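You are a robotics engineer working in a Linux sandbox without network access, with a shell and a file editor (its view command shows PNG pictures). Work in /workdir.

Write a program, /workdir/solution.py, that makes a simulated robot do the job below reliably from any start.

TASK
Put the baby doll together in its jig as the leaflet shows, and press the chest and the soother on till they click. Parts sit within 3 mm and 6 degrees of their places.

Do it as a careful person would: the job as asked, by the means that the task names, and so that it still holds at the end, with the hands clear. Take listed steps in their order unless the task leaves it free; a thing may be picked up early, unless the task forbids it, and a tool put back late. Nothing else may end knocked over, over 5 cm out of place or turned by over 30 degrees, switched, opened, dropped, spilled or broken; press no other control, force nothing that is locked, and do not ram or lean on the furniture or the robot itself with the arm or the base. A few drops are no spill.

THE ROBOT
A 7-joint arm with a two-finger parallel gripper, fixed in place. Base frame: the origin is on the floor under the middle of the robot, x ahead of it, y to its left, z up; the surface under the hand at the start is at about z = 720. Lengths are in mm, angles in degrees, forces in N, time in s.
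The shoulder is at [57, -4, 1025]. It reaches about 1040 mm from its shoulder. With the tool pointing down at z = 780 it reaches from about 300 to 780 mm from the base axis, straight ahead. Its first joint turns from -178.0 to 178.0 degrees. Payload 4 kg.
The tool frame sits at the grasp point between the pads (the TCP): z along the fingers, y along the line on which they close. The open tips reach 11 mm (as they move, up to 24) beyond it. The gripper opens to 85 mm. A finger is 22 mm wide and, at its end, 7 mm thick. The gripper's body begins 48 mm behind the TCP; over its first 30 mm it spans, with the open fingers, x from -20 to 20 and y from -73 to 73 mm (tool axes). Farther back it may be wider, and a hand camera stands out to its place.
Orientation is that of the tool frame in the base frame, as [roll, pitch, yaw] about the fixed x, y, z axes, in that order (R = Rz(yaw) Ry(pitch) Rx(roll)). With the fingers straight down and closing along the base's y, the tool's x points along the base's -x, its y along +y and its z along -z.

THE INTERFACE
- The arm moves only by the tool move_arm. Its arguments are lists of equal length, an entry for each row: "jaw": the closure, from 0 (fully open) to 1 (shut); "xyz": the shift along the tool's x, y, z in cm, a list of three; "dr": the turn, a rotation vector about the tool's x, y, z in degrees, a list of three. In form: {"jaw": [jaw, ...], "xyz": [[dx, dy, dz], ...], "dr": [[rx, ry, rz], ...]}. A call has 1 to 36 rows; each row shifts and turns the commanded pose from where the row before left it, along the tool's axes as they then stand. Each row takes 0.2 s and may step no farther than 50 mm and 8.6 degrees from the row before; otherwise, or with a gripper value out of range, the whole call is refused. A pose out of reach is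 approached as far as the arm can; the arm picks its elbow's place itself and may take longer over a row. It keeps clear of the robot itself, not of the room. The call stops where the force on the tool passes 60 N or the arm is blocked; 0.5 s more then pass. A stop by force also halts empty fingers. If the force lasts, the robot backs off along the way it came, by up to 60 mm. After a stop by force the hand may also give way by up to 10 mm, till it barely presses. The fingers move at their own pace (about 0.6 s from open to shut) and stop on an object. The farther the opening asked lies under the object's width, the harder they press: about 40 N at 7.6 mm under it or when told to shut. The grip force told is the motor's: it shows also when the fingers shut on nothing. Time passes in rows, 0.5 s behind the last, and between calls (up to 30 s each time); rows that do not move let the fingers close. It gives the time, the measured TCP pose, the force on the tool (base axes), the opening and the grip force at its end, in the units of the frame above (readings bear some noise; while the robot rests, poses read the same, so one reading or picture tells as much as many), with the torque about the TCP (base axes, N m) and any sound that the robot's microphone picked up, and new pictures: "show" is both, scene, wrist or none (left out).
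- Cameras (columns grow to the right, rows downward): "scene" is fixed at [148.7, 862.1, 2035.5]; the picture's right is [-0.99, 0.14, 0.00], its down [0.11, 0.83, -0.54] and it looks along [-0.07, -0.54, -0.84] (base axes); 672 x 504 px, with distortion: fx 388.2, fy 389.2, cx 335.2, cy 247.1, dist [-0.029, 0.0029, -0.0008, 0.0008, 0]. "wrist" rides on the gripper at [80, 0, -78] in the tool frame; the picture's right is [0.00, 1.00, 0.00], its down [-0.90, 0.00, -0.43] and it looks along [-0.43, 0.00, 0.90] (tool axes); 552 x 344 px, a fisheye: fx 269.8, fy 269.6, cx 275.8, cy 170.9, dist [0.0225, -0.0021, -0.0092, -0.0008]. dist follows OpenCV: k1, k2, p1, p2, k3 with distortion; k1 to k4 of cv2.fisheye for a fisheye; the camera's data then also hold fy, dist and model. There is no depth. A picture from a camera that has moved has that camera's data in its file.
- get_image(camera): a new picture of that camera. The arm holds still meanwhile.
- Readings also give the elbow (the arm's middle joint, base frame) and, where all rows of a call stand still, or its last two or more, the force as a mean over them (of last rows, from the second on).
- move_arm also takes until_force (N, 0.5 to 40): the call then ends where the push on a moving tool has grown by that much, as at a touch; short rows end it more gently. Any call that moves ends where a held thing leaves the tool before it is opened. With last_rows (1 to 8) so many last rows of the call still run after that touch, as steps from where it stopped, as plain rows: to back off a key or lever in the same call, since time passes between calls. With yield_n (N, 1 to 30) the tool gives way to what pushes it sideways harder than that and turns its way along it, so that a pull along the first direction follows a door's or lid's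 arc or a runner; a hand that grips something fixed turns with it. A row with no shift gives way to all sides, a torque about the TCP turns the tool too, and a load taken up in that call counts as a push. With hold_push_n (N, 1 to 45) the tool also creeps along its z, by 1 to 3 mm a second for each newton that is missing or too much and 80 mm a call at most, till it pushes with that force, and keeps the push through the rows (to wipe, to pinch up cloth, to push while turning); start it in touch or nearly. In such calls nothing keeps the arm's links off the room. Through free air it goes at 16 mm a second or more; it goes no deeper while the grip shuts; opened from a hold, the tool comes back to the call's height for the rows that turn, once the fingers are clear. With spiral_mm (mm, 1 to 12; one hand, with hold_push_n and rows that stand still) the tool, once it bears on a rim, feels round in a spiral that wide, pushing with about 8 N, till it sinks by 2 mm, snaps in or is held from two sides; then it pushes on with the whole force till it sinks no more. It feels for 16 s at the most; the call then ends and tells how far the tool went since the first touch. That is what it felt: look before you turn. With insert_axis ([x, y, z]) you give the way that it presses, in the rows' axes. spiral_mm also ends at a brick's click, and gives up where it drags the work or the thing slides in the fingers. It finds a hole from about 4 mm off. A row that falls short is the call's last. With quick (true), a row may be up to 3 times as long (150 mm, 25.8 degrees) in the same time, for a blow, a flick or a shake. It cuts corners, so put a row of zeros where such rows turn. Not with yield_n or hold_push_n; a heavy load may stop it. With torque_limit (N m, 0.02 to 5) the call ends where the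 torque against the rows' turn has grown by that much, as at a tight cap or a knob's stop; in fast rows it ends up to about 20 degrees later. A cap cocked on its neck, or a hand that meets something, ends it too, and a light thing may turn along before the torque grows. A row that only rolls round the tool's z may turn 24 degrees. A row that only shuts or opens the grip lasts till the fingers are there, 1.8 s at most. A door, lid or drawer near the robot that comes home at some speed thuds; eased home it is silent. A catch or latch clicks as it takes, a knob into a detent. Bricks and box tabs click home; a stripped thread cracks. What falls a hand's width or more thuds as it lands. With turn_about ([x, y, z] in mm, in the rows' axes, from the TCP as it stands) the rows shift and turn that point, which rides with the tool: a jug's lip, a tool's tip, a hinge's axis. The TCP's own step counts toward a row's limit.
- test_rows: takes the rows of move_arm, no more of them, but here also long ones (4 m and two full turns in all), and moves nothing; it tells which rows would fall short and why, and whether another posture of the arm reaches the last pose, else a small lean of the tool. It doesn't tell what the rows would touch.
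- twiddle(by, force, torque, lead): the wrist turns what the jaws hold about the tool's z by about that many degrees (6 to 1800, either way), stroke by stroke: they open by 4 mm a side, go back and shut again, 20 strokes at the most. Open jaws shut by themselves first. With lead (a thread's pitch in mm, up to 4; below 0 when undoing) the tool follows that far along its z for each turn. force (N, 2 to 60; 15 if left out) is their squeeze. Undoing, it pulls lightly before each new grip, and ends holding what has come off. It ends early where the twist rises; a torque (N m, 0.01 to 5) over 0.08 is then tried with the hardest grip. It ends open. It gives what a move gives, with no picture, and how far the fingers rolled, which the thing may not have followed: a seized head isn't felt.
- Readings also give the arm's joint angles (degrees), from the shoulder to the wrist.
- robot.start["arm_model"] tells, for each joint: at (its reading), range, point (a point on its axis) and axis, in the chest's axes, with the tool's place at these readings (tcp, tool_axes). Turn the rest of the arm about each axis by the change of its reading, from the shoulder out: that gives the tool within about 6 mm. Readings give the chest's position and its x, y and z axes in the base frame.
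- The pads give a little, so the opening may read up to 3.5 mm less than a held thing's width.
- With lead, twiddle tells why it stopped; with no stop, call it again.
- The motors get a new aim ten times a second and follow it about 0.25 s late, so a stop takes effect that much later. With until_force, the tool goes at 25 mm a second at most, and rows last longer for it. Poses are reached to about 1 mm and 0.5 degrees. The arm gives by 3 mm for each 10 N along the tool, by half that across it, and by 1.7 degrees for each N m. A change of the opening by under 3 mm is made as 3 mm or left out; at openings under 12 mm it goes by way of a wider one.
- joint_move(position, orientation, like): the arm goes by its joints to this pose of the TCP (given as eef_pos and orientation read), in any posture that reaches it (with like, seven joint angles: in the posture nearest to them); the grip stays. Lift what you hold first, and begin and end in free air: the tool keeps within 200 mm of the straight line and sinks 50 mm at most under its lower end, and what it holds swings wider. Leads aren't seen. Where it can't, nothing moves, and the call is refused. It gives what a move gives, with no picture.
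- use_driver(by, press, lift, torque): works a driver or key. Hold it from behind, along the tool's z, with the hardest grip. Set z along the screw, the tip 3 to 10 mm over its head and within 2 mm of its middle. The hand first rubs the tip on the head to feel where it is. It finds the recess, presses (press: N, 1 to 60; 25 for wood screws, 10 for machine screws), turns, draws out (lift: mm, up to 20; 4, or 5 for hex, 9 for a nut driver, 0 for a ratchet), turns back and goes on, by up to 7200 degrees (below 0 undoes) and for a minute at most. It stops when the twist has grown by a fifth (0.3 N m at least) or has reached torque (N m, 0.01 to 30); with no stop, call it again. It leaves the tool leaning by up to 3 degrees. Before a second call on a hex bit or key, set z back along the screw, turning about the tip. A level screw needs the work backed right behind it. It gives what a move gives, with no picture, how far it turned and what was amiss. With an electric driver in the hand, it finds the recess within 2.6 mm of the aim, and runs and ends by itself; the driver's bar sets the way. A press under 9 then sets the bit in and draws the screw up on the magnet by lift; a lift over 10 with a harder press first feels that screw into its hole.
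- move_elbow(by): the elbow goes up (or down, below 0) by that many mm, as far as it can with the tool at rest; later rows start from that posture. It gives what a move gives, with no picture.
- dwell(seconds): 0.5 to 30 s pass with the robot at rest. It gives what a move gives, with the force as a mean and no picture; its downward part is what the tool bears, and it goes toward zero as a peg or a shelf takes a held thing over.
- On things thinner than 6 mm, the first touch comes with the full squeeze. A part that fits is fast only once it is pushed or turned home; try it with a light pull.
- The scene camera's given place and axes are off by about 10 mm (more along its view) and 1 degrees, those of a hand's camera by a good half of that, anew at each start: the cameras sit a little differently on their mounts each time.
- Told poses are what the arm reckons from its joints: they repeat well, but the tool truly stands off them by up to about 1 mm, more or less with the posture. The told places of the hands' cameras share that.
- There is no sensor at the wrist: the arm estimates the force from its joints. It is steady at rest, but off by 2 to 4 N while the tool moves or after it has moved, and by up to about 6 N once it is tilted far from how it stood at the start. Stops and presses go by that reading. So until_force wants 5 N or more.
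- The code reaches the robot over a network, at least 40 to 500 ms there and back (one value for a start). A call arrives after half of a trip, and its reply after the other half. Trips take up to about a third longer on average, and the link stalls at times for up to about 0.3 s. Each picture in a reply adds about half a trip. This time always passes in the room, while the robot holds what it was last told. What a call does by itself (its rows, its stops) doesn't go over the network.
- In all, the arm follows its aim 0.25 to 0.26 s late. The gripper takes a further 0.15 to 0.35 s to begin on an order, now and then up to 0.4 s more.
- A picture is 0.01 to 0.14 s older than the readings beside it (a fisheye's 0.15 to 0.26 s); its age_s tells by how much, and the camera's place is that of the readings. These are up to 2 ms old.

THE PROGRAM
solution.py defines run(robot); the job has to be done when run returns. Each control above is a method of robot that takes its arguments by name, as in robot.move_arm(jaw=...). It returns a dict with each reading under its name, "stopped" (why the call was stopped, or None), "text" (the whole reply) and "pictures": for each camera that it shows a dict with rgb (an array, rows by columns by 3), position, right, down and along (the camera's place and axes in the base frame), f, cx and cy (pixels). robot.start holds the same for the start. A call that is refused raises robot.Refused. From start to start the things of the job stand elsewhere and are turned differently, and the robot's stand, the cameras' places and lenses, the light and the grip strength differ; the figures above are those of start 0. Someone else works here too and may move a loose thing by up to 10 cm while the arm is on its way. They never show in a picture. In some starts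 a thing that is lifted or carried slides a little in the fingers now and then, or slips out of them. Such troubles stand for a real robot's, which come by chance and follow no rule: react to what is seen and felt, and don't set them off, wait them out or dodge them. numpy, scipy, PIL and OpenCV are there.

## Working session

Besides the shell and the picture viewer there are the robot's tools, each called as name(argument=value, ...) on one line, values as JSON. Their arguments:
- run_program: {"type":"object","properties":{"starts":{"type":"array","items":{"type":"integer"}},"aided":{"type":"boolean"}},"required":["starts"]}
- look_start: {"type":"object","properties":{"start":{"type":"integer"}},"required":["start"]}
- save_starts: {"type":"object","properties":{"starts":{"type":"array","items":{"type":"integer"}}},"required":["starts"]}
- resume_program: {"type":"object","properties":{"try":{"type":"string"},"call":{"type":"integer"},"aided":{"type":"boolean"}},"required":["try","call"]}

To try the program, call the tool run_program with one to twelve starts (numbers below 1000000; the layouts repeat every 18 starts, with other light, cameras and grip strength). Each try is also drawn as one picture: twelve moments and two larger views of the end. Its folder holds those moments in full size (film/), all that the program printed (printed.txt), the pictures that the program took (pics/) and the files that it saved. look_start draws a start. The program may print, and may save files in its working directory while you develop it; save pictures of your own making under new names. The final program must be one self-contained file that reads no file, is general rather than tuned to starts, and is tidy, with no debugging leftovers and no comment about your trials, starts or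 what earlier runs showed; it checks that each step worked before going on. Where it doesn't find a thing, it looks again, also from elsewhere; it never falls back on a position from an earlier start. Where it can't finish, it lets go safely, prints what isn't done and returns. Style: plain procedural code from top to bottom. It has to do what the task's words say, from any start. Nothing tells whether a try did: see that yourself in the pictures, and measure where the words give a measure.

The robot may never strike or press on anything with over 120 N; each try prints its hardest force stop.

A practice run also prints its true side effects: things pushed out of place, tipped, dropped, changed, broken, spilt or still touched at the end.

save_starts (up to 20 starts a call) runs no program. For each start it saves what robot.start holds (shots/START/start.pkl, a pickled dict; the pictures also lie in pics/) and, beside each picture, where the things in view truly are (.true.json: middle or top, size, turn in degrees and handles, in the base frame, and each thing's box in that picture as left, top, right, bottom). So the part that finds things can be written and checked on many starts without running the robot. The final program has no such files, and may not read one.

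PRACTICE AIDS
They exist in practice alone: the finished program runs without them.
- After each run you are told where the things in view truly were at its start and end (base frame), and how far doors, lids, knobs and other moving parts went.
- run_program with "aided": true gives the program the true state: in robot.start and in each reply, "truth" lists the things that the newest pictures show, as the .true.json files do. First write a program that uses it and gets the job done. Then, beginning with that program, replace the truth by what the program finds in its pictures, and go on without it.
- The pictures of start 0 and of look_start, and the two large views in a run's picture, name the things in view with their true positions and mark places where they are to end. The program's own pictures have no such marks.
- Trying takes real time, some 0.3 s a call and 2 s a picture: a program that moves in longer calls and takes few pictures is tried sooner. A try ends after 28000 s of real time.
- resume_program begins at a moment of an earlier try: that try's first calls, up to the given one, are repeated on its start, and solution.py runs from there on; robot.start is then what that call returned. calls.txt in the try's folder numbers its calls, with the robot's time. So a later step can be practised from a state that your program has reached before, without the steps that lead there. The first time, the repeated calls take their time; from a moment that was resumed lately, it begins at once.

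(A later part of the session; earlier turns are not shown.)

```bash
cd /workdir; cat src/3_motion.py src/4_space.py src/5_looking.py
```

```text
# --------------------------------------------------------------- the arm

TOOL_DOWN = frame(turn=(180, 0, 0))
TRAVEL_HEIGHT, TRAVEL_RADIUS = 124, 710


def tool_pose(position, heading, lean=0.0):
    """The tool with its camera towards the heading; a positive lean lifts the camera's side."""
    return frame(position, (0, 0, heading)) @ TOOL_DOWN @ frame(turn=(0, lean, 0))


def heading_and_tilt(pose):
    tilt = turn_between(-Z_AXIS, pose[:3, 2])
    side = frame(turn=-tilt)[:3, :3] @ pose[:3, 0]
    return np.degrees(np.arctan2(side[1], side[0])), tilt


def azimuth(point):
    x, y = (point - world.arm.points[0])[:2]
    return np.degrees(np.arctan2(y, x))


def read_arm(reply):
    model = reply["arm_model"]
    chest = frame(reply["chest position"])
    chest[:3, :3] = np.transpose(reply["chest axes"])
    tool = frame(model["tcp"])
    tool[:3, :3] = np.transpose(model["tool_axes"])
    points, tool = apply(chest, model["point"]), chest @ tool
    links = np.linalg.norm(points[3] - points[1]) + np.linalg.norm(points[5] - points[3])
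    return SimpleNamespace(home=np.array(model["at"]), limits=np.array(model["range"]), points=points,
                           axes=unit(model["axis"]) @ chest[:3, :3].T, tool=tool, links=links,
                           wrist=apply(inverse(tool), points[5]))


def forward(joints):
    """The tool's pose at these joint angles, and the arm's Jacobian."""
    arm = world.arm
    turn, shift, axes, points = np.eye(3), np.zeros(3), np.zeros((7, 3)), np.zeros((7, 3))
    for k, angle in enumerate(np.radians(joints - arm.home)):
        axes[k], points[k] = turn @ arm.axes[k], turn @ arm.points[k] + shift
        turn = turn @ cv2.Rodrigues(arm.axes[k] * angle)[0]
        shift = points[k] - turn @ arm.points[k]
    pose = frame(shift)
    pose[:3, :3] = turn
    pose = pose @ arm.tool
    return pose, np.vstack([np.cross(axes, pose[:3, 3] - points).T / 300, axes.T])


def within_reach(pose, share=0.985):
    return np.linalg.norm(apply(pose, world.arm.wrist) - world.arm.points[1]) < share * world.arm.links


def follow(joints, path, room=5.0):
    """The joint angles after the tool has gone along a path; None if it nears a limit or a singularity."""
    for goal in path:
        if joints is None or not within_reach(goal, 0.99):
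            return None
        before = joints
        for _ in range(2):
            pose, jacobian = forward(joints)
            error = np.r_[(goal - pose)[:3, 3] / 300, cv2.Rodrigues(goal[:3, :3] @ pose[:3, :3].T)[0][:, 0]]
            solved = np.linalg.solve(jacobian @ jacobian.T + 1e-5 * np.eye(6), error)
            joints = joints + np.degrees(jacobian.T @ solved)
        low, high = world.arm.limits.T
        if min((joints - low).min(), (high - joints).min()) < room or abs(joints - before).max() > 25:
            return None
    return joints


def line(start, end, laps=0, step=30.0, turn_from=0.0):
    """Poses on the straight way. laps adds full turns; the turn begins after the share turn_from."""
    (first, first_tilt), (last, last_tilt) = heading_and_tilt(start), heading_and_tilt(end)
    swing, way = wrap(last - first) + 360 * laps, (end - start)[:3, 3]
    turning = abs(swing) / (1 - turn_from) + np.linalg.norm(last_tilt - first_tilt)
    count = int(max(np.linalg.norm(way) / step, turning / 7.5)) + 1
    return [frame(start[:3, 3] + way * s, first_tilt + (last_tilt - first_tilt) * s)
            @ tool_pose((0, 0, 0), first + swing * max(s - turn_from, 0) / (1 - turn_from))
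            for s in np.arange(1, count + 1) / count]


def laps_between(joints, start, end):
    """The ways round that the last joint may allow, the shorter first."""
    swing = wrap(heading_and_tilt(end)[0] - heading_and_tilt(start)[0])
    final = joints[6] + swing - wrap(azimuth(end[:3, 3]) - azimuth(start[:3, 3]))
    return [laps for laps in (0, -int(np.sign(swing))) if abs(final + 360 * laps) < 215]


def postures(pose):
    """Joint angles that hold the tool at the pose, with the elbow on top or swung to a side."""
    bearing = azimuth(pose[:3, 3])
    roll = wrap(heading_and_tilt(pose)[0] - bearing)
    for swivel in (0, 35, -35):
        seed = np.array((bearing + 0.6 * swivel, 48, swivel, 75, -0.8 * swivel, 58,
                         np.clip(roll + 0.8 * swivel, -150, 150)))
        joints = follow(seed, line(forward(seed)[0], pose, step=45), room=7)
        if joints is not None:
            yield joints


def awkward(joints):
    """Whether the elbow has swung far to a side or the wrist has flipped."""
    return abs(joints[2]) > 75 or abs(joints[4]) > 100


def joints_now():
    return np.array(world.reply["joint angles"])


def tool_now():
    return tool_of(world.reply)


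def table_height():
    return world.jig.pose[2, 3]


def send(path, width=None, rest=0, **options):
    """Run the tool through poses. Rows build on the commanded pose, which world.aim keeps track of."""
    if width is not None:
        world.jaw = float(np.clip(1 - width / 85, 0, 1))
    poses = [world.aim]
    for pose in path:
        poses += line(poses[-1], pose, step=49)
    rows = [inverse(a) @ b for a, b in zip(poses, poses[1:])] + [np.eye(4)] * rest
    for first in range(0, len(rows), 36):
        batch = rows[first:first + 36]
        world.reply = world.robot.move_arm(jaw=[world.jaw] * len(batch),
                                           xyz=[(row[:3, 3] / 10).tolist() for row in batch],
                                           dr=[turn_of(row).tolist() for row in batch], **options)
        for sound in re.findall(r"snap|click|pop", "".join(re.findall(r"heard:.*", world.reply["text"]))):
            world.clicked = sound != "pop"
        if world.reply["stopped"]:
            world.aim = tool_now()
            if "until_force" in options and "changed by as much" in world.reply["stopped"]:
                way = unit((poses[-1] - poses[0])[:3, 3])
                world.aim = shifted(poses[-1], way * (way @ (world.aim - poses[-1])[:3, 3]))
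            return False
    world.aim = poses[-1]
    return True


def move(pose, step=30.0, **options):
    return send(line(world.aim, pose, step=step), **options)


def set_opening(width):
    send([], width, rest=4)


def trim_aim():
    """In free air the tool stands at its commanded pose, but for the joints' friction."""
    error = tool_now() @ inverse(world.aim)
    offset = (tool_now() - world.aim)[:3, 3]
    if np.linalg.norm(offset) > 1.8 or np.linalg.norm(turn_of(error)) > 0.6:
        world.aim = tool_now()
    else:
        world.aim = shifted(world.aim, 0.3 * offset)


def take_picture():
    """A picture with the arm at rest."""
    send([], rest=1, show="wrist")
    trim_aim()
    return keep_picture(world.reply)


def outward(point):
    return unit((point - world.arm.points[0]) * (1, 1, 0))


def drawn_in(pose):
    """The pose, moved towards the robot as far as its reach requires."""
    for _ in range(60):
        if within_reach(pose, 0.98):
            break
        pose = shifted(pose, -5 * outward(pose[:3, 3]))
    return pose


def aloft(pose):
    """The pose, lifted so that the whole hand is at travel height."""
    return raised(pose, max(table_height() + TRAVEL_HEIGHT - corners(hand_shape(85), pose)[:, 2].min(), 0))


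def way_up(pose):
    """A path up to travel height, and then inwards until it is well within the arm's sweep."""
    top = drawn_in(aloft(pose))
    beyond = np.linalg.norm((top[:3, 3] - world.arm.points[0])[:2]) - TRAVEL_RADIUS
    return line(pose, top) + (line(top, shifted(top, -beyond * outward(top[:3, 3]))) if beyond > 0 else [])


def way_to(start, joints, pose):
    """A path for the empty hand over everything on the table, and the joint angles at its end."""
    up, (first_down, *down) = way_up(start), way_up(pose)[::-1]
    for laps in laps_between(joints, up[-1], first_down):
        path = up + [aloft(across) for across in line(up[-1], first_down, laps, step=45)] + down + [pose]
        end = follow(joints, path, room=3)
        if end is not None:
            return path, end
    return None, None


def ways_of_standing(pose):
    """Joint angles for a pose: those that the present posture leads to, then others."""
    joints = way_to(world.aim, joints_now(), pose)[1]
    if joints is not None and not awkward(joints):
        yield joints
    yield from postures(pose)


def change_posture(pose, joints):
    """Take up another posture, high over the near side of the table, from which the pose is reached."""
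    def station(tool):
        bearing = np.radians(azimuth(pose[:3, 3]))
        spot = world.arm.points[0] + 500 * np.array((np.cos(bearing), np.sin(bearing), 0))
        return tool_pose((*spot[:2], table_height() + 230), heading_and_tilt(tool)[0])

    send(way_up(world.aim))
    retreat = line(world.aim, station(world.aim), step=45)
    while retreat and follow(joints_now(), retreat, room=1) is None:
        retreat.pop()
    send(retreat)
    goal = station(pose)
    like = follow(joints, way_up(pose) + line(way_up(pose)[-1], goal), room=-20)
    like = next(postures(goal), joints) if like is None else like
    euler = Rotation.from_matrix(goal[:3, :3]).as_euler("xyz", degrees=True)
    try:
        world.reply = world.robot.joint_move(position=goal[:3, 3].tolist(), orientation=euler.tolist(),
                                             like=np.clip(like, *world.arm.limits.T).tolist())
    except world.robot.Refused:
        return
    world.aim = tool_now()


def travel(pose, joints, width):
    """Take the empty hand to a pose, in about the posture given; tells whether it got there."""
    trim_aim()
    path, end = way_to(world.aim, joints_now(), pose)
    if path is None or abs(end - joints).max() > 15:
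        change_posture(pose, joints)
        path, end = way_to(world.aim, joints_now(), pose)
    if path is None or not send(path, width):
        return False
    return np.linalg.norm((tool_now() - pose)[:3, 3]) < 8


# -------------------------------------------------------------- free space

UNSEEN_CELL, UNSEEN_COUNT, UNSEEN_TOP = 10.0, 120, 300.0


def plane(centre, count, cell):
    """A level, square grid of points with count cells on each side of the centre."""
    steps = np.arange(-count, count + 1) * cell
    return np.stack([*np.meshgrid(steps, steps), np.zeros((len(steps),) * 2)], -1) + centre


def from_above(thing, points):
    """The height of a body's upper side over these points, and its colour's index in PALETTE there."""
    eye = middle(thing) + (0, 0, 1e4)
    rays = unit(points.reshape(-1, 3) - eye)
    own_eye, own_rays = apply(inverse(thing.pose), eye), rays @ thing.pose[:3, :3]
    depth = np.array([depths(part, own_eye, own_rays) for part in thing.shape])
    colours = np.array([PALETTE.index(part.colour) for part in thing.shape])[depth.argmin(0)]
    heights = np.maximum(eye[2] + depth.min(0) * rays[:, 2], -1e3)
    return heights.reshape(points.shape[:-1]), (colours * (heights > -1e3)).reshape(points.shape[:-1])


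def relief(thing, cell):
    """A body from straight above: a grid of surface points and their colours."""
    grid = plane(middle(thing), int((RADIUS[thing.kind] + 12) / cell), cell)
    grid[..., 2], colours = from_above(thing, grid)
    return grid, colours


def ground_at(points, things):
    return np.maximum(np.max([from_above(thing, points)[0] for thing in things], axis=0), table_height())


@lru_cache(maxsize=60)
def crest(kind, pose):
    """Points on a body's upper side: dense along its edges, sparse between them."""
    grid, colours = relief(body(kind, np.reshape(pose, (4, 4))), 1.0)
    height = grid[..., 2].astype(np.float32)
    keep = height - cv2.erode(height, np.ones((3, 3))) > 2
    keep[::4, ::4] = True
    return grid[keep & (colours > 0)]


def obstacles(things):
    return np.vstack([crest(thing.kind, tuple(thing.pose.flat)) for thing in things])


def everything(but=None):
    return [world.jig] + [part for part in world.parts if part.known and part is not but]


def loose_parts(but=None):
    return [part for part in everything(but)[1:] if not part.placed]


def corners(shape, pose):
    return apply(pose, np.vstack([part.points for part in shape]))


def clearance(shape, pose, cloud, least=12.0):
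    """The gap between the hand's shape and a cloud of obstacle points; negative where they overlap."""
    local = apply(inverse(pose), cloud)
    local = local[(local[:, 2] < max(part.high[2] for part in shape) + least) & (abs(local[:, 1]) < 100)]
    for part in shape:
        near = local[((local > part.low - least) & (local < part.high + least)).all(1)]
        if len(near):
            least = min(least, (near @ part.planes[:, :3].T + part.planes[:, 3]).max(1).min())
    return least


def seen_free(picture, points):
    """For each point, whether a picture shows the table or something known through it."""
    if picture.clear is None:
        clear = (shares(picture)["table"] > 0.5) | (stencil(picture, everything(), 4) > 0)
        picture.clear = cv2.erode(np.uint8(clear & ~hidden_by_hand(picture)), np.ones((3, 3)))
    uv = project(picture, points)
    return in_view(uv) & (sample(picture.clear, uv, cv2.INTER_NEAREST) > 0)


def map_free_space():
    """Lower the map of unseen space wherever the new pictures show it to be free."""
    grid = plane((0, 0, table_height()), UNSEEN_COUNT, UNSEEN_CELL)
    for picture in [picture for picture in world.pictures if picture.clear is None]:
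        for height in (0, 15, 35, 60, 90, 130, 180, 240):
            cells = world.unseen > height
            cells[cells] = seen_free(picture, grid[cells] + (0, 0, height))
            world.unseen[cells] = height


def cells_of(points):
    """The rows and columns of places in the map of unseen space."""
    cells = np.clip(np.round(points[..., :2] / UNSEEN_CELL).astype(int) + UNSEEN_COUNT, 0, 2 * UNSEEN_COUNT)
    return cells[..., 1], cells[..., 0]


def terrain(but, ceiling):
    """For each cell of the map, how high known things stand there, or unseen ones up to a ceiling."""
    cloud, heights = obstacles(everything(but)), np.minimum(world.unseen, ceiling)
    np.maximum.at(heights, cells_of(cloud), cloud[:, 2] - table_height())
    return heights


def blind_share(pose, width, ceiling=UNSEEN_TOP):
    """The share of the hand's corners that come near space, under a ceiling, which has not been seen free."""
    points = np.vstack([apply(pose, part.points[::len(part.points) // 8]) for part in hand_shape(width)])
    around = points + 12 * np.vstack([np.eye(3)[:2], -np.eye(3)[:2]])[:, None]
    return np.mean(np.minimum(world.unseen[cells_of(around)], ceiling) > points[:, 2] - table_height())


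def blind_tips(pose, width):
    """The share of the finger tips' outer corners that the last close views do not show to be free."""
    points = apply(pose, np.vstack(all_corners(np.array((11.5, width / 2 + 8.5, tip_reach(width))))))
    return np.mean(~np.any([seen_free(view, points) for view in world.views], axis=0))


# ----------------------------------------------------------------- looking

def view_poses(eye, target, heading):
    """Tool poses with the camera at the eye that show the target well, each with a cost."""
    joints, now = joints_now(), heading_and_tilt(world.aim)[0]
    for side, lean in product(range(-180, 180, 15), (0, 12, 25, 38, -12)):
        pose = tool_pose((0, 0, 0), side, lean)
        pose[:3, 3] = eye - apply(pose, world.mount[:3, 3])
        u, v = pixels(apply(inverse(pose @ world.mount), target)) - (world.lens["cx"], world.lens["cy"] - 25)
        if abs(u) < 130 and abs(v) < 75 and within_reach(pose):
            roll = wrap(side - azimuth(pose[:3, 3]))
            turn = abs(roll - joints[6]) / 3 if heading is None else abs(wrap(side - heading)) * 2
            yield (np.hypot(u / 2, v) + abs(lean) + turn + 2 * max(abs(roll) - 150, 0)
                   + abs(wrap(side - now)) / 10), pose


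def look(target, offset, heading=None, blind=300):
    """Take a picture of the target from about this offset; None if the arm cannot get there.

    The camera goes nearer to the robot where it is out of reach, and higher where something may be in the way."""
    map_free_space()
    cloud, hand = obstacles(everything()), hand_shape(85)
    for inward, up in sorted(product(range(0, 300, 40), (0, 25, 55, 90)), key=sum):
        eye = target + offset - inward * outward(target) + (0, 0, up)
        options = [(cost + blind * blind_share(pose, 85), pose) for cost, pose in view_poses(eye, target, heading)
                   if corners(hand, pose)[:, 2].min() > table_height() + 35
                   and not blind_share(pose, 85, TRAVEL_HEIGHT - 10)]
        options = [o for o in sorted(options, key=lambda o: o[0]) if clearance(hand, o[1], cloud) >= 12]
        for _, pose in options[:12]:
            joints = next(ways_of_standing(pose), None)
            if joints is not None:
                if travel(pose, joints, 85):
                    return take_picture()
                break
    return None


def edge_lines(image, faint):
    """For each pixel the direction of the edge there, as the cosine and sine of twice its angle."""
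    image = cv2.GaussianBlur(np.float32(image), (0, 0), 0.7)
    dx, dy = (np.atleast_3d(cv2.Sobel(image, -1, k, 1 - k, scale=0.125)) for k in (1, 0))
    lines = np.dstack([(dx * dx - dy * dy).sum(-1), 2 * (dx * dy).sum(-1)])
    return lines / (np.linalg.norm(lines, axis=-1, keepdims=True) + faint)


def overhead_map(pictures, layers, grid):
    """Merge layers of the pictures and their edges on a level grid, trusting near, steep views the most."""
    total, weights = 0, 1e-4
    for picture, layer in zip(pictures, layers):
        offsets = camera_of(picture)[:3, 3] - grid
        uv = project(picture, grid)
        weight = (offsets[..., 2] / np.linalg.norm(offsets, axis=-1)) ** 8 * (200 / offsets[..., 2]) ** 2
        weight *= in_view(uv) & (sample(np.uint8(hidden_by_hand(picture)), uv, cv2.INTER_NEAREST) == 0)
        flat = np.dstack([sample(layer, uv), edge_lines(sample(picture.image, uv), 30)])
        total, weights = total + flat * weight[..., None], weights + weight[..., None]
    return cv2.split(np.float32(total / weights))


def rotated(image, yaw):
    size = len(image)
    return cv2.warpAffine(np.float32(image), cv2.getRotationMatrix2D((size // 2,) * 2, -yaw, 1), (size, size))


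def correlate(layer, mask):
    return cv2.filter2D(layer, -1, mask, borderType=cv2.BORDER_CONSTANT)


def match(maps, masks, yaw, edges=None):
    """For each place, how well masks of a body's colours, and the first one's edge, agree with the maps."""
    terms = [correlate(layer, rotated(mask, yaw) / mask.sum()) for layer, mask in zip(maps, masks)]
    if edges is not None:
        lines = edge_lines(rotated(masks[0], yaw), 0.1)
        lines /= np.linalg.norm(lines, axis=-1).sum()
        terms += [correlate(edges[0], lines[..., 0]) + correlate(edges[1], lines[..., 1])] * 2
    return np.prod(np.maximum(terms, 0.02), axis=0) ** (1 / len(terms))


def surround(inside, cell):
    distance = cv2.distanceTransform(np.uint8(~inside), cv2.DIST_L2, 3) * cell
    return (distance > 3.5) & (distance < 11)


def find_jig(pictures):
    """Place the jig where the pictures agree best with it; gives that agreement."""
    grid = plane((0, 0, table_height() + 10), 250, 4.0)
    colours = relief(body("jig", frame()), 4.0)[1]
    names = ("wood", "pad", "table")
    maps = overhead_map(pictures, [np.dstack([shares(p)[n] for n in names]) for p in pictures], grid)
    masks = [colours == PALETTE.index("wood"), colours == PALETTE.index("pad"), surround(colours > 0, 4.0)]
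    yaws = range(0, 360, 5)
    scores = np.array([match(maps, masks, yaw) for yaw in yaws])
    turn, row, column = np.unravel_index(scores.argmax(), scores.shape)
    centre = frame((*grid[row, column, :2], table_height()), (0, 0, yaws[turn]))
    world.jig.pose = centre @ frame(MIDDLE["jig"] * (-1, -1, 0))
    return scores.max()


def locate_jig():
    """Find the jig, and from views all round it the true seat of the camera."""
    for bearing in (0, -30, 30, -60, 60):
        target = apply(frame(turn=(0, 0, bearing)), (640, 0, table_height()))
        look(target, (0, 0, 400) - 60 * outward(target), blind=0)
        if find_jig(world.pictures) < 0.5:
            continue
        fit(world.jig, world.pictures[-1:], (20, 20, 0.1, 0.01, 0.01, 5), spans=(12, 8, 4))
        centre, views = middle(world.jig), []
        for side, away, height in ((0, 20, 290), (70, 110, 230), (140, 30, 200), (-70, 30, 200), (-140, 120, 230)):
            heading = azimuth(centre) + side
            views.append(look(centre, apply(frame(turn=(0, 0, heading)), (away, 0, height)), heading, blind=0))
        if calibrate([view for view in views if view], (20, 16, 12, 8, 5, 3, 2, 2)) > 0.45:
            for picture in world.pictures:
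                picture.clear = picture.hand = None
            world.unseen[:] = UNSEEN_TOP
            return True
    return False


def views_round(point, offsets, blind=300):
    """Pictures of a point from offsets given as (out, to the side, up) as the robot sees it."""
    axes = np.array((outward(point), np.cross(Z_AXIS, outward(point)), Z_AXIS))
    return [view for view in (look(point, offset @ axes, blind=blind) for offset in offsets) if view]


def survey(spots):
    """Pictures from above of spots, given as (out, to the side) from the jig."""
    centre = middle(world.jig)
    axes = np.array((outward(centre), np.cross(Z_AXIS, outward(centre))))
    return [view for spot in spots for view in views_round(centre + spot @ axes, [(0, 0, 290)], blind=0)]
```

```bash
cd /workdir; cat src/6_finding.py src/7_planning.py
```

```text
# ----------------------------------------------------------- finding parts

# Turns that lay a part on the other sides on which it can come to rest.
ROLLS = [(angle, 0, 0) for angle in range(30, 360, 30)]
OTHER_SIDES = {"back": [(180, 0, 0)], "chest": [(180, 0, 0)], "head": ROLLS,
               "right leg": ROLLS, "left leg": ROLLS, "right arm": [(180, 0, 0)], "left arm": [(180, 0, 0)],
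               "weight": [(0, 90, 0)], "drum": [(0, 90, 0)], "soother": [(0, 45, 0), (0, 98, 0), (0, 180, 0)]}
SURVEYS = (((-150, -270), (60, -290), (-170, 0), (-150, 280), (60, 200), (60, 390)),
           ((20, 0), (0, -150), (-80, -450), (-280, -150), (-280, 150), (-80, 470), (-30, 150)))
CLOSE_VIEWS = ((0, 55, 165), (0, -55, 165))
SLANT_VIEWS = ((-90, 0, 155),)
WIDE_VIEWS = ((-50, 110, 240), (40, 0, 240), (-50, -110, 240))
JIG_BEVEL = 0.5
SOUGHT = ("green", "skin", "red", "pink", "steel", "lips")
SEEN_AS = np.array([{"ring": "green", "mirror": "steel", "cream": "steel"}.get(name, name) for name in PALETTE])


def evidence(picture):
    """For each pixel, how well it suits each colour sought, if nothing known explains it, and the ground."""
    share, drawn = shares(picture), stencil(picture, everything(), 1)
    pads, light = np.float32(drawn == PALETTE.index("pad")) * share["pad"], picture.image[..., 1] + 1
    pad_light = cv2.blur(light * pads, (41, 41)) / (cv2.blur(pads, (41, 41)) + 1e-3)
    bare_pad = (pads > 0) & (abs(pad_light / light - 1) < 0.13)
    layers = [share[c] * np.where((SEEN_AS == c)[drawn], 0.25, np.where(bare_pad, 0.05, 1)) for c in SOUGHT]
    return np.float32(np.dstack(layers + [np.maximum(share["table"] + share["wood"], drawn > 0)]))


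@lru_cache(maxsize=None)
def template(kind, side, cell):
    """A part on one of its sides from above: its pose, its top's height and masks for its colours."""
    pose = frame(turn=side) @ frame(-MIDDLE[kind])
    pose = raised(pose, -apply(pose, POINTS[kind])[:, 2].min())
    grid, colours = relief(body(kind, pose), cell)
    names = SEEN_AS[colours]
    masks = {k: names == name for k, name in enumerate(SOUGHT) if np.sum(names == name) > 4}
    masks[len(SOUGHT)] = surround(colours > 0, cell)
    return pose, np.median(grid[colours > 0, 2]), masks


def candidates(kind, side, grid, map_at, levels, count):
    """Poses at which the template of a part on one of its sides agrees best with the maps.

    levels gives heights of the ground, each with the cells in which a part may lie at that height."""
    pose, height, masks = template(kind, side, grid[0, 1, 0] - grid[0, 0, 0])
    if kind in ROUND:
        yaws = [0] if side[1] % 180 == 0 else range(0, 360 if kind == "soother" else 180, 15)
    else:
        yaws = range(0, 360, 10)
    grounds, scores = list(levels), np.zeros((len(levels), len(yaws), *grid.shape[:2]), np.float32)
    for (level, ground), (turn, yaw) in product(enumerate(grounds), enumerate(yaws)):
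        maps = map_at(6 * round((ground + height) / 6))
        scores[level, turn] = levels[ground] * match([maps[k] for k in masks], list(masks.values()), yaw,
                                                     maps[-2:] if kind in ROUND else None)
    for _ in range(count):
        level, turn, row, column = np.unravel_index(scores.argmax(), scores.shape)
        yield scores.max(), frame(grid[row, column] + (0, 0, grounds[level]), (0, 0, yaws[turn])) @ pose
        near = np.linalg.norm(grid - grid[row, column], axis=-1) < RADIUS[kind]
        alike = abs(wrap(np.subtract(yaws, yaws[turn]))) < 45
        scores[np.ix_(range(len(grounds)), alike, near.any(1), near.any(0))] = 0


def best_views(pictures, point, count):
    """The pictures that show a point from nearest and steepest."""
    def merit(picture):
        offset, uv = camera_of(picture)[:3, 3] - point, project(picture, point)
        free = in_view(uv, 25) and not hidden_by_hand(picture)[int(uv[1]), int(uv[0])]
        return free * offset[2] ** 3 / np.linalg.norm(offset) ** 4
    return [picture for picture in sorted(pictures, key=merit)[-count:] if merit(picture) > 0]


def colour_credit(part, pictures):
    """How well the pictures have a part's colours where it is thought to be, from 0 to 1."""
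    likes = {}
    for picture in pictures:
        drawn = stencil(picture, [part]) * ~hidden_by_hand(picture)
        for index in set(drawn.flat) - {0}:
            colour = SEEN_AS[index]
            like = likeness(hue_of(picture.image[drawn == index]), colour)
            likes.setdefault(colour, []).extend(np.maximum(like, 0.5 * (PALETTE[index] == "mirror")))
    weights = [len(values) ** 0.3 for values in likes.values()]
    return np.average([np.mean(values) for values in likes.values()], weights=weights) if likes else 0.0


def slack_for(part, shift, height, tilt, yaw):
    return shift, shift, height, tilt, tilt, 0.01 if part.kind in ROUND else yaw


def judge(part, pictures):
    """Fit a candidate to the pictures and tell how well they bear it out, from 0 to 1."""
    views = best_views(pictures, middle(part), 4)
    if not views:
        return 0.0
    edges = fit(part, views, slack_for(part, 6, 4, 0.3, 10), everything(), (10, 6, 3), part.pose[:3, :3], 3.0)
    if part.kind != "weight" or tilt_of(part.pose) > 30:
        edges = fit(part, views, slack_for(part, 4, 4, 8, 8), everything(), (5, 3, 2), part.pose[:3, :3], 3.0)
    return edges * colour_credit(part, views) * min(0.5 + 0.2 * len(views), 1)


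def afloat_or_buried(part):
    centre, bottom = middle(part), corners(part.shape, part.pose)[:, 2].min()
    ground = ground_at(plane(centre, 2, RADIUS[part.kind] / 2), everything())
    return ground[2, 2] > centre[2] + 3 or not table_height() - 5 < bottom < ground.max() + 18


def prior(part):
    """How likely a part is to lie like this: less so on its side, and far less on a loose part or a clamp."""
    perched = (any(from_above(other, middle(part))[1] for other in loose_parts() if other.kind != "back")
               or from_above(world.jig, middle(part))[1] == PALETTE.index("clamp"))
    return (0.88 if tilt_of(part.pose) > 25 else 1) * (0.45 if perched else 1)


def search(parts, pictures, centre, reach, any_side):
    """Seek these parts round a place and set the poses of those that are found; tells whether all are."""
    for part in parts:
        part.known = part.level = False
    for is_round, cell, grounds in ((False, 3.0, (0, 18, 36)), (True, 1.5, (0, 6, 12, 18, 24, 36, 48))):
        wanted = [part for part in parts if (part.kind in ROUND) == is_round]
        if not wanted or not pictures:
            continue
        grid = plane((*centre[:2], table_height()), int(reach / cell), cell)
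        layers = [evidence(picture) for picture in pictures]
        map_at = lru_cache(maxsize=None)(lambda height: overhead_map(pictures, layers, grid + (0, 0, height)))
        floor = np.float32(ground_at(grid, everything()) - table_height())
        low, high = cv2.erode(floor, np.ones((7, 7))), cv2.dilate(floor, np.ones((15, 15)))
        levels = {ground: (low - 7 < ground) & (ground < high + 19)
                  for ground in grounds if ground < 13 or any_side and reach < 250}
        guesses = [(0.7, body(part.kind, part.pose)) for part in wanted]
        for kind in sorted({part.kind for part in wanted}):
            for side in [(0, 0, 0)] + OTHER_SIDES[kind] * any_side:
                found = candidates(kind, side, grid, map_at, levels, 6 if kind in ("weight", "back") else 3)
                guesses += [(score, body(kind, pose)) for score, pose in found if score > 0.45]
        credits = [(score ** 0.5 * judge(guess, pictures) * prior(guess), guess)
                   for score, guess in guesses if not afloat_or_buried(guess)]
        for credit, guess in sorted(credits, key=lambda pair: -pair[0]):
            part = next((part for part in wanted if part.kind == guess.kind and not part.known), None)
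            apart = all(np.linalg.norm(middle(other) - middle(guess)) > 12 for other in everything()[1:])
            if part and credit > 0.3 and apart and not afloat_or_buried(guess):
                part.pose, part.known = guess.pose, True
    return all(part.known for part in parts)


def find_parts(earlier=()):
    """Survey the table for the parts whose places are not known; tells whether all are found."""
    pictures = list(earlier)
    for spots in SURVEYS:
        pictures += survey(spots)
        if earlier:
            calibrate(pictures, (4, 3, 2))
        for any_side in (False, True):
            if search([part for part in world.parts if not part.known], pictures, middle(world.jig), 480, any_side):
                return True
    return False


def forget(part):
    """A part is no longer where it was thought to be, and may be anywhere near there."""
    part.known = part.level = part.placed = False
    map_free_space()
    near = np.linalg.norm((plane((0, 0, 0), UNSEEN_COUNT, UNSEEN_CELL) - middle(part))[..., :2], axis=-1) < 130
    world.unseen[near] = np.maximum(world.unseen[near], 35)


def flip(part):
    part.pose = part.pose @ turned(frame(), (180, 0, 0), MIDDLE[part.kind])


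def set_level(part, height, views):
    """Stand a part upright at a height, and fit only its place and heading to the views."""
    part.pose = turned(part.pose, turn_between(part.pose[:3, 2], Z_AXIS), middle(part))
    part.pose[2, 3] = height
    return fit(part, views, slack_for(part, 2, 0.02, 0.01, 2), everything(), (4, 2.5, 2))


def shown_in(part, picture):
    """Whether a picture bears out the part's outline, as far as that is in view."""
    gaps = find_edges(picture, *outline(part, picture, everything(), 2.0), 2.5)
    return len(gaps) < 12 or np.mean(abs(gaps) < 1.5) > 0.35


def refit(part, views):
    """Fit a part closely to some views, level if it stands on flat ground; tells whether they agree."""
    if not views:
        return False
    upright = tilt_of(part.pose) < 20
    tilt = 0.3 if upright and part.kind == "weight" else 5
    share = fit(part, views, slack_for(part, 4, 4, tilt, 5), everything(), axes=part.pose[:3, :3])
    points = POINTS[part.kind]
    ground = ground_at(apply(part.pose, points[points[:, 2] < points[:, 2].min() + 2]), everything(but=part))
    height = np.percentile(ground, 90)
    part.level = (not part.placed and tilt_of(part.pose) < 8 and np.mean(abs(ground - height) < 0.3) > 0.7
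                  and abs(middle(part)[2] - MIDDLE[part.kind][2] - height) < 3.5)
    if part.level:
        share = set_level(part, height + JIG_BEVEL * (height > table_height()), views)
    return share > (0.6 if part.level else 0.5) and all(shown_in(part, view) for view in views)


def hole_contrast(drum, picture):
    """How much darker the ring of holes is than the rest of the drum's top."""
    top = (0, 0, 2 * MIDDLE["drum"][2])
    holes, plain = (lathe(top, Z_AXIS, *((0, radius) for radius in radii)) for radii in ((5.8, 6.8), (3.2, 9.6)))
    red = [sample(picture.image, project(picture, apply(drum.pose, ring)))[:, 0].mean() for ring in (holes, plain)]
    return 1 - red[0] / red[1]


def tell_ends(part, views):
    """Settle which end of a cylinder is its top: either for a weight, that with the holes for the drum."""
    if part.pose[:3, 2] @ (Z_AXIS - 0.5 * outward(middle(part))) < 0:
        flip(part)
    if part.kind == "drum":
        if tilt_of(part.pose) > 30:
            centre, axis = middle(part), part.pose[:3, 2]
            views = filter(None, views + [look(centre, 130 * axis + (0, 0, 120))])
            views = [max(views, key=lambda view: unit(camera_of(view)[:3, 3] - centre) @ axis)]
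        if np.mean([hole_contrast(part, view) for view in views]) < 0.05:
            flip(part)
            part.level = False


def examine(part):
    """Settle a part's pose from close by, seeking it if it has moved; tells whether it is found."""
    for _ in range(4):
        centre = middle(part)
        views = world.views = views_round(centre, CLOSE_VIEWS)
        if not (part.known and refit(part, views) and (part.level or part.placed)):
            views += views_round(centre, SLANT_VIEWS)
            if not search([part], views, centre, 130, True):
                forget(part)
                if not search([part], views_round(centre, WIDE_VIEWS), centre, 240, True):
                    find_parts()
                if not part.known:
                    return False
                continue
            if np.linalg.norm((middle(part) - centre)[:2]) > 40 or not refit(part, views):
                continue
        if part.kind in ("weight", "drum"):
            tell_ends(part, views)
        return True
    return False


def moved_parts(views, but):
    """Loose parts that these views should show, and do not."""
    def gone(part):
        near = [view for view in best_views(views, middle(part), 3)
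                if np.linalg.norm(camera_of(view)[:3, 3] - middle(part)) < 280]
        return near and max(colour_credit(part, [view]) for view in near) < 0.35
    return [part for part in loose_parts(but) if gone(part)]


def still_there(part, picture):
    before = middle(part)
    share = fit(part, [picture], slack_for(part, 2, 0.02, 0.01, 2), everything(), (5, 3, 2))
    return share > 0.4 and np.linalg.norm(middle(part) - before) < 3


# ---------------------------------------------------------------- planning

def mirrored_grips(grips):
    return [((x, -y, z), -heading, *rest) for (x, y, z), heading, *rest in grips]


# A point between the pads, the direction along them, the part's width there, a cost,
# and the angles by which the hand may be rolled about that direction.
SIDES, ENDS, ALL_ROUND = (0,), (90,), range(-84, 96, 12)
LEG_GRIPS = [((37, -7.7, 10.7), -25, 22.5, 0, ALL_ROUND), ((42, -9.8, 10.4), -25, 22, 1, ALL_ROUND),
             ((60, -11.4, 9), 8.4, 18.5, 8, ALL_ROUND),
             *(((80, -10, 23), heading, 14.8, 10, SIDES) for heading in (45, 90, 135))]
ARM_GRIPS = [((0.3, -21.5, 9), 94, 18.4, 0, ALL_ROUND), ((3, -24.2, 8.5), 0, 48.4, 10, SIDES)]
GRIPS = {
    "back": [((2, 0, 17), 0, 57.6, 0, SIDES), ((2, 0, 9), 0, 57.6, 3, SIDES), ((0, 0, 17), 90, 75.6, 9, SIDES)],
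    "chest": [((5, 0, 10), 0, 57.4, 0, SIDES), ((5, 0, 4), 0, 57.4, 6, SIDES), ((0, 0, 10), 90, 75.4, 12, SIDES)],
    "weight": [((0, 0, 23), 0, 16, 0, SIDES), ((0, 0, 13), 0, 16, 4, SIDES), ((3.5, 0, 13), 0, 15.5, 20, SIDES),
               ((4, 0, 13), 0, 26, 4, ENDS)],
    "drum": [((0, 0, 23), 0, 25.8, 0, SIDES), ((0, 0, 13), 0, 25.8, 4, SIDES), ((5.5, 0, 13), 0, 25, 20, SIDES),
             ((8, 0, 13), 0, 26, 4, ENDS)],
    "soother": [((0, 0, 13), 0, 12, 0, SIDES), ((0, 0, 5.5), 0, 14, 8, SIDES), ((3, 0, 9), 0, 12.5, 20, SIDES),
                ((0, 0, 8), 0, 16, 12, ENDS)],
    "head": [((-45, 0, 28), 0, 58, 0, ALL_ROUND), ((-50, 0, 28), 0, 58, 2, ALL_ROUND),
             ((-44, 0, 28), 35, 57, 10, SIDES), ((-44, 0, 28), -35, 57, 10, SIDES)],
    "right leg": LEG_GRIPS, "left leg": mirrored_grips(LEG_GRIPS),
    "right arm": ARM_GRIPS, "left arm": mirrored_grips(ARM_GRIPS),
}
FLOORS = (-99, 2.5, 5, 8, 12, 17, 20.5, 22)
HOVER, OPEN_BY, RELEASE_BY, STEEPEST, LEAST_HAND_COST = 60, 11, 6, 62, 1.9
RELEASE_TILTS = np.array([frame(turn=(roll, 0, 0)) @ tool_pose((0, 0, 0), 0, lean)
                          for roll in range(-36, 37, 12) for lean in range(-60, 61, 12)])
DIRECTIONS = np.vstack([-Z_AXIS, ball((0, 0, 0), 1, 1500)])


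def tilt_cost(tool):
    return 0.5 * (np.degrees(np.arccos(np.clip(-tool[..., 2, 2], -1, 1))) / 9) ** 1.7


def on_end(part):
    """Whether a round part stands on an end, so that it can be taken from any side."""
    return part.kind in ROUND and abs(part.pose[2, 2]) > 0.93


def pad_places(part, approach, width):
    """Tool poses for an approach to a point, with costs: the pads reach past the point as far as
    the ground allows, and each of the floors in the part's own frame. The soother and fallen
    cylinders, which may lie in a tight spot, are also taken with the pads' edges and corners."""
    slide, depth = np.meshgrid(np.arange(-10, 10.1), np.arange(1, 11.1, 0.5))
    costs = 45 / np.sqrt((12 - abs(slide)) * (depth + 1)) - 3.75

    def lowest(pose):
        x, y, z, height = pose[2]
        return height + x * slide - 11 * abs(x) - abs(y) * (width + OPEN_BY + 15) / 2 + z * depth

    above = lowest(part.pose @ approach) - apply(part.pose, POINTS[part.kind])[:, 2].min()
    level, lattice = lowest(approach), (slide % 2 == 0) & np.isin(depth, (1.5, 2.5, 4, 6))
    small = part.kind == "soother" or part.kind in ROUND and not part.level
    best = set(np.flatnonzero(lattice & (above >= 1.5) & small))
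    sides = (True, slide > 4, slide < -4) if part.kind in ROUND and approach[2, 2] < -0.95 else (True,)
    for margin, floor, side in product((1.5, 6), FLOORS, sides):
        allowed = (above >= margin) & (level >= floor) & side
        if allowed.any():
            best.add(np.where(allowed, costs, np.inf).argmin())
    return [(approach @ frame((slide.flat[k], 0, depth.flat[k] - tip_reach(width))), costs.flat[k]) for k in best]


def grips(part):
    """Ways to hold a part as it lies: the tool's pose in the part's frame, the width and a cost."""
    for contact, heading, width, cost, rolls in GRIPS[part.kind]:
        rolls = SIDES if rolls is ALL_ROUND and tilt_of(part.pose) < 10 else rolls
        for roll, side, lean in product(rolls, (0,) if on_end(part) else (0, 180), range(-180, 180, 12)):
            approach = frame(contact, (0, 0, heading)) @ frame(turn=(roll, 0, 0)) @ tool_pose((0, 0, 0), side, lean)
            tool = part.pose @ approach
            if angle_between(tool[:3, 2], -Z_AXIS) < STEEPEST and abs(tool[2, 1]) < 0.6:
                for grip, extra in pad_places(part, approach, width):
                    yield grip, width, cost + extra + 15 * tool[2, 1] ** 2 + tilt_cost(tool)


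def backed_off(pose, distance=HOVER):
    return pose @ frame((0, 0, -distance))


def hand_cost(pose, opening, cloud):
    """How tight or doubtful a place is for the hand; infinite where it cannot go."""
    opening = min(round(opening), 85)
    hand = hand_shape(opening)
    if (not within_reach(pose) or tilt_of(pose) < 180 - STEEPEST
            or corners(hand, pose)[:, 2].min() < table_height() + 0.8):
        return np.inf
    gap = clearance(hand, pose, cloud, 6.0)
    if gap < 0.5:
        return np.inf
    roll = abs(wrap(heading_and_tilt(pose)[0] - azimuth(pose[:3, 3])))
    return 12 / (gap + 0.3) + 200 * blind_share(pose, opening) + max(roll - 150, 0) / 5


def pick_option(pose, width, all_round, others):
    """The cost of closing on a part, the pose and the opening: narrower where there is little room.

    Where a pick has missed, like ones cost more, and so do finger tips over anything unknown."""
    misses = [miss for miss in world.missed_picks if np.linalg.norm((pose - miss)[:3, 3]) < 50]

    def approach_cost(opening):
        return hand_cost(pose, opening, all_round) + (100 * blind_tips(pose, opening) if misses else 0)

    opening, cost = min(width + OPEN_BY, 85), hand_cost(pose, width, others)
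    if cost < np.inf:
        wide = approach_cost(opening)
        narrow = np.inf if wide < 12 else 5 + approach_cost(width + RELEASE_BY)
        cost, opening = max(cost, min(wide, narrow)), opening if wide <= narrow else width + RELEASE_BY
    for miss in misses:
        apart = np.linalg.norm((pose - miss)[:3] @ (0, 0, tip_reach(width), 1))
        cost += 25 * np.exp(-apart ** 2 / 30) * (pose[:3, 1] @ miss[:3, 1]) ** 8
    return cost, pose, opening


def spins(pose, free):
    return [pose @ frame(turn=(0, 0, spin)) for spin in (range(0, 360, 15) if free else (0,))]


def filled(points, count):
    """The points, and more of them in between."""
    few = points[::max(len(points) // count, 1)]
    return np.vstack([points, ((few[:, None] + few) / 2).reshape(-1, 3)])


def carry_path(hold, start, end, joints):
    """A path close over the terrain for the hand with a part in it, up to a pose above the end; or None."""
    ground = cv2.dilate(terrain(hold.part, 35), np.ones((3, 3))) + table_height()
    width, best = round(hold.width), (0.12, None)
    points = np.vstack([filled(apply(hold.pose, POINTS[hold.part.kind]), 20)]
                       + [filled(part.points, 8) for part in hand_shape(width)])
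    for laps, margin, detour in product(laps_between(joints, start, end), (11, 40, 80), (0, 90)):
        across = [start] + line(start, end, laps, step=16)
        index = np.arange(len(across))
        bulge = np.minimum(detour, 16 * np.minimum(index, index[::-1]))
        across = [shifted(pose, -inward * outward(pose[:3, 3])) for pose, inward in zip(across, bulge)]
        lifts = [(ground[cells_of(cloud)] - cloud[:, 2]).max() + margin
                 for cloud in (apply(pose, points) for pose in across)]
        heights = np.maximum(lifts, 8 + 16 * (index == index[-1])) + [pose[2, 3] for pose in across]
        heights = (heights - 8 * np.maximum(abs(index[:, None] - index) - 1, 0)).max(1)
        across = [drawn_in(raised(pose, height - pose[2, 3])) for pose, height in zip(across, heights)]
        blind = max(blind_share(pose, width) for pose in across)
        path = line(start, across[0], step=10) + across
        if blind < best[0] - 0.01 and follow(joints, path + line(across[-1], end), room=4) is not None:
            best = blind, path
            if blind < 0.02:
                break
    return best[1]


def free_spots(part, count=5):
    """Places on clear table, well within reach, where a part can be set down; each with a cost."""
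    grid = plane((0, 0, table_height()), UNSEEN_COUNT, UNSEEN_CELL)
    taken = (terrain(part, 0) > 0) | (world.unseen > 15)
    room = cv2.distanceTransform(np.uint8(~taken), cv2.DIST_L2, 5) * UNSEEN_CELL - RADIUS[part.kind]
    radius = np.linalg.norm((grid - world.arm.points[0])[..., :2], axis=-1)
    way = np.linalg.norm(grid - middle(part), axis=-1) + np.linalg.norm(grid - middle(world.jig), axis=-1) / 2
    cost = way / 60 + np.maximum(65 - room, 0) / 5 + np.maximum(abs(radius - 560) - 90, 0) / 8 + 100 * (room < 18)
    for _ in range(count):
        spot = grid[np.unravel_index(cost.argmin(), cost.shape)]
        yield cost.min(), spot
        cost[np.linalg.norm(grid - spot, axis=-1) < 70] = np.inf


def slides(part, count=6):
    """Level shifts by which a part can slide unhindered; first those that end with room and within reach."""
    others, points = everything(but=part), apply(part.pose, POINTS[part.kind][::len(POINTS[part.kind]) // 60])
    steps = np.array([np.outer(range(0, 81, 4), frame(turn=(0, 0, way))[:3, 0]) for way in range(0, 360, 15)])
    climbs = (ground_at(points + steps[:, :, None], others) - points[:, 2]).max(-1)
    unhindered = np.maximum.accumulate(climbs, axis=1) < max(climbs[0, 0], 0) + 3
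    ends, cloud = middle(part) + steps, obstacles(others)
    room = cKDTree(cloud * (1, 1, 0) + (cloud < middle(part) - 3) * (0, 0, 100)).query(ends * (1, 1, 0))[0]
    far = np.maximum(np.linalg.norm((ends - world.arm.points[0])[..., :2], axis=-1) - TRAVEL_RADIUS, 0)
    merit = np.minimum(room, RADIUS[part.kind] + 30) - far - 0.1 * np.linalg.norm(steps, axis=-1)
    merit = np.where(unhindered, merit - merit[0, 0], 0)
    ways = np.argsort(-merit.max(1))[:count]
    return [steps[way, merit[way].argmax()] for way in ways if merit[way].max() > 1]


@lru_cache(maxsize=None)
def landing_costs(kind):
    """For each of the DIRECTIONS that may point down when a part is let go, how badly it then settles.

    The soother stands only if it is set down quite upright; else it tumbles."""
    tilt = np.degrees(np.arccos(-DIRECTIONS[:, 2]))
    if kind == "soother":
        return (tilt > 1) * 50 + (tilt > 125) * 50
    volumes = [ConvexHull(part.points).volume for part in SHAPES[kind]]
    centre = np.average([part.points.mean(0) for part in SHAPES[kind]], 0, volumes)
    height, cosines = (DIRECTIONS @ (POINTS[kind] - centre).T).max(1), DIRECTIONS @ DIRECTIONS.T
    rest = np.where(cosines > np.cos(np.radians(11)), height, np.inf).argmin(1)
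    for _ in range(7):
        rest = rest[rest]
    tilt = np.minimum(tilt, 180 - tilt) if kind == "weight" else tilt
    near = cosines > np.cos(np.radians(14))
    return 0.5 * (near @ tilt[rest]) / near.sum(1) + 0.6 * tilt


def table_releases(part, grip, width, spots):
    """The best tilts at which to set a part down so that it ends upright: a cost, and tool poses with costs.

    A part that will end on its side is best left with its top half towards the robot, for the next grip."""
    held, downs = inverse(grip), -RELEASE_TILTS[:, 2, :3]
    under = (downs @ apply(held, POINTS[part.kind]).T).max(1)
    hand = corners(hand_shape(min(round(width + RELEASE_BY), 85)), frame())
    drop = np.maximum((downs @ hand.T).max(1) + 1.5 - under, 0)
    landings = landing_costs(part.kind)[(downs @ held[:3, :3] @ DIRECTIONS.T).argmax(1)]
    costs = landings + tilt_cost(RELEASE_TILTS) + 2 * drop

    def poses(k):
        for (cost, spot), heading in product(spots, range(0, 360, 30)):
            tool = frame(turn=(0, 0, heading)) @ RELEASE_TILTS[k]
            over_spot = shifted(tool, spot - apply(tool @ held, MIDDLE[part.kind]) * (1, 1, 0))
            facing = 12 * abs(0.5 + unit((tool @ held)[:2, 2]) @ outward(spot)[:2]) * (landings[k] > 40)
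            yield cost - spots[0][0] + facing, raised(over_spot, under[k] + drop[k])

    return [(costs[k] + spots[0][0], poses(k)) for k in np.argsort(costs)[:3]]


def doll_releases(part, grip, goal):
    return [(tilt_cost(goal @ grip), ((0, pose @ grip) for pose in spins(goal, part.kind in ROUND)))]


def turn_cost(start, end):
    return abs(wrap(heading_and_tilt(start)[0] - heading_and_tilt(end)[0])) / 90


def cheapest(pairs, count):
    return sorted((pair for pair in pairs if pair[0] < np.inf), key=lambda pair: pair[0])[:count]


def attitude(pose):
    return tuple(pose[:3, :3].round(2).flat)


def transfer_options(part, goal, limit, barred):
    """The cheapest pairs of tool poses at which to take a part, in no barred attitude, and to let it go."""
    all_round, others = obstacles(everything()), obstacles(everything(but=part))
    spots, options = list(free_spots(part)), []
    ways = [(cost, grip, width, table_releases(part, grip, width, spots) if goal is None
             else doll_releases(part, grip, goal)) for grip, width, cost in grips(part)]
    for cost, grip, width, releases in sorted(ways, key=lambda way: way[0] + way[3][0][0]):
        if cost + releases[0][0] + 2 * LEAST_HAND_COST > limit:
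            break
        picks = cheapest((pick_option(pose @ grip, width, all_round, others)
                          for pose in spins(part.pose, on_end(part)) if attitude(pose @ grip) not in barred), 10)
        for landing, poses in releases:
            if picks and cost + landing + picks[0][0] + LEAST_HAND_COST < limit:
                places = cheapest(((extra + hand_cost(pose, width + RELEASE_BY, others), pose)
                                   for extra, pose in poses), 10)
                options += cheapest(((cost + landing + first + second + turn_cost(pick, place), pick, place, grip,
                                      width, opening) for (first, pick, opening), (second, place)
                                     in product(picks, places)), 12)
        options = cheapest((option for option in options if option[0] < limit), 80)
        if len(options) == 80:
            limit = options[-1][0] + 0.01
    return options


def plan_transfer(part, goal=None, limit=np.inf):
    """The best way to take a part to its goal, or else to clear table; None if there is none."""
    for view in world.views:
        view.clear = None
    map_free_space()
    if part.kind in ROUND and not on_end(part):
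        part.pose = part.pose @ frame(turn=(0, 0, np.degrees(np.arctan2(part.pose[2, 1], part.pose[2, 0]))))
    barred = set()
    for _ in range(4):
        options = transfer_options(part, goal, limit, barred)
        for _, pick, place, grip, width, opening in options:
            hold = SimpleNamespace(part=part, pose=inverse(grip), width=width)
            for joints in ways_of_standing(backed_off(pick)):
                at_pick = follow(joints, line(backed_off(pick), pick))
                if at_pick is not None and carry_path(hold, pick, place, at_pick):
                    part.pose = pick @ hold.pose
                    return SimpleNamespace(hold=hold, opening=opening, joints=joints, goal=place @ hold.pose)
            barred.add(attitude(pick))
        if not options:
            break
    return None
```

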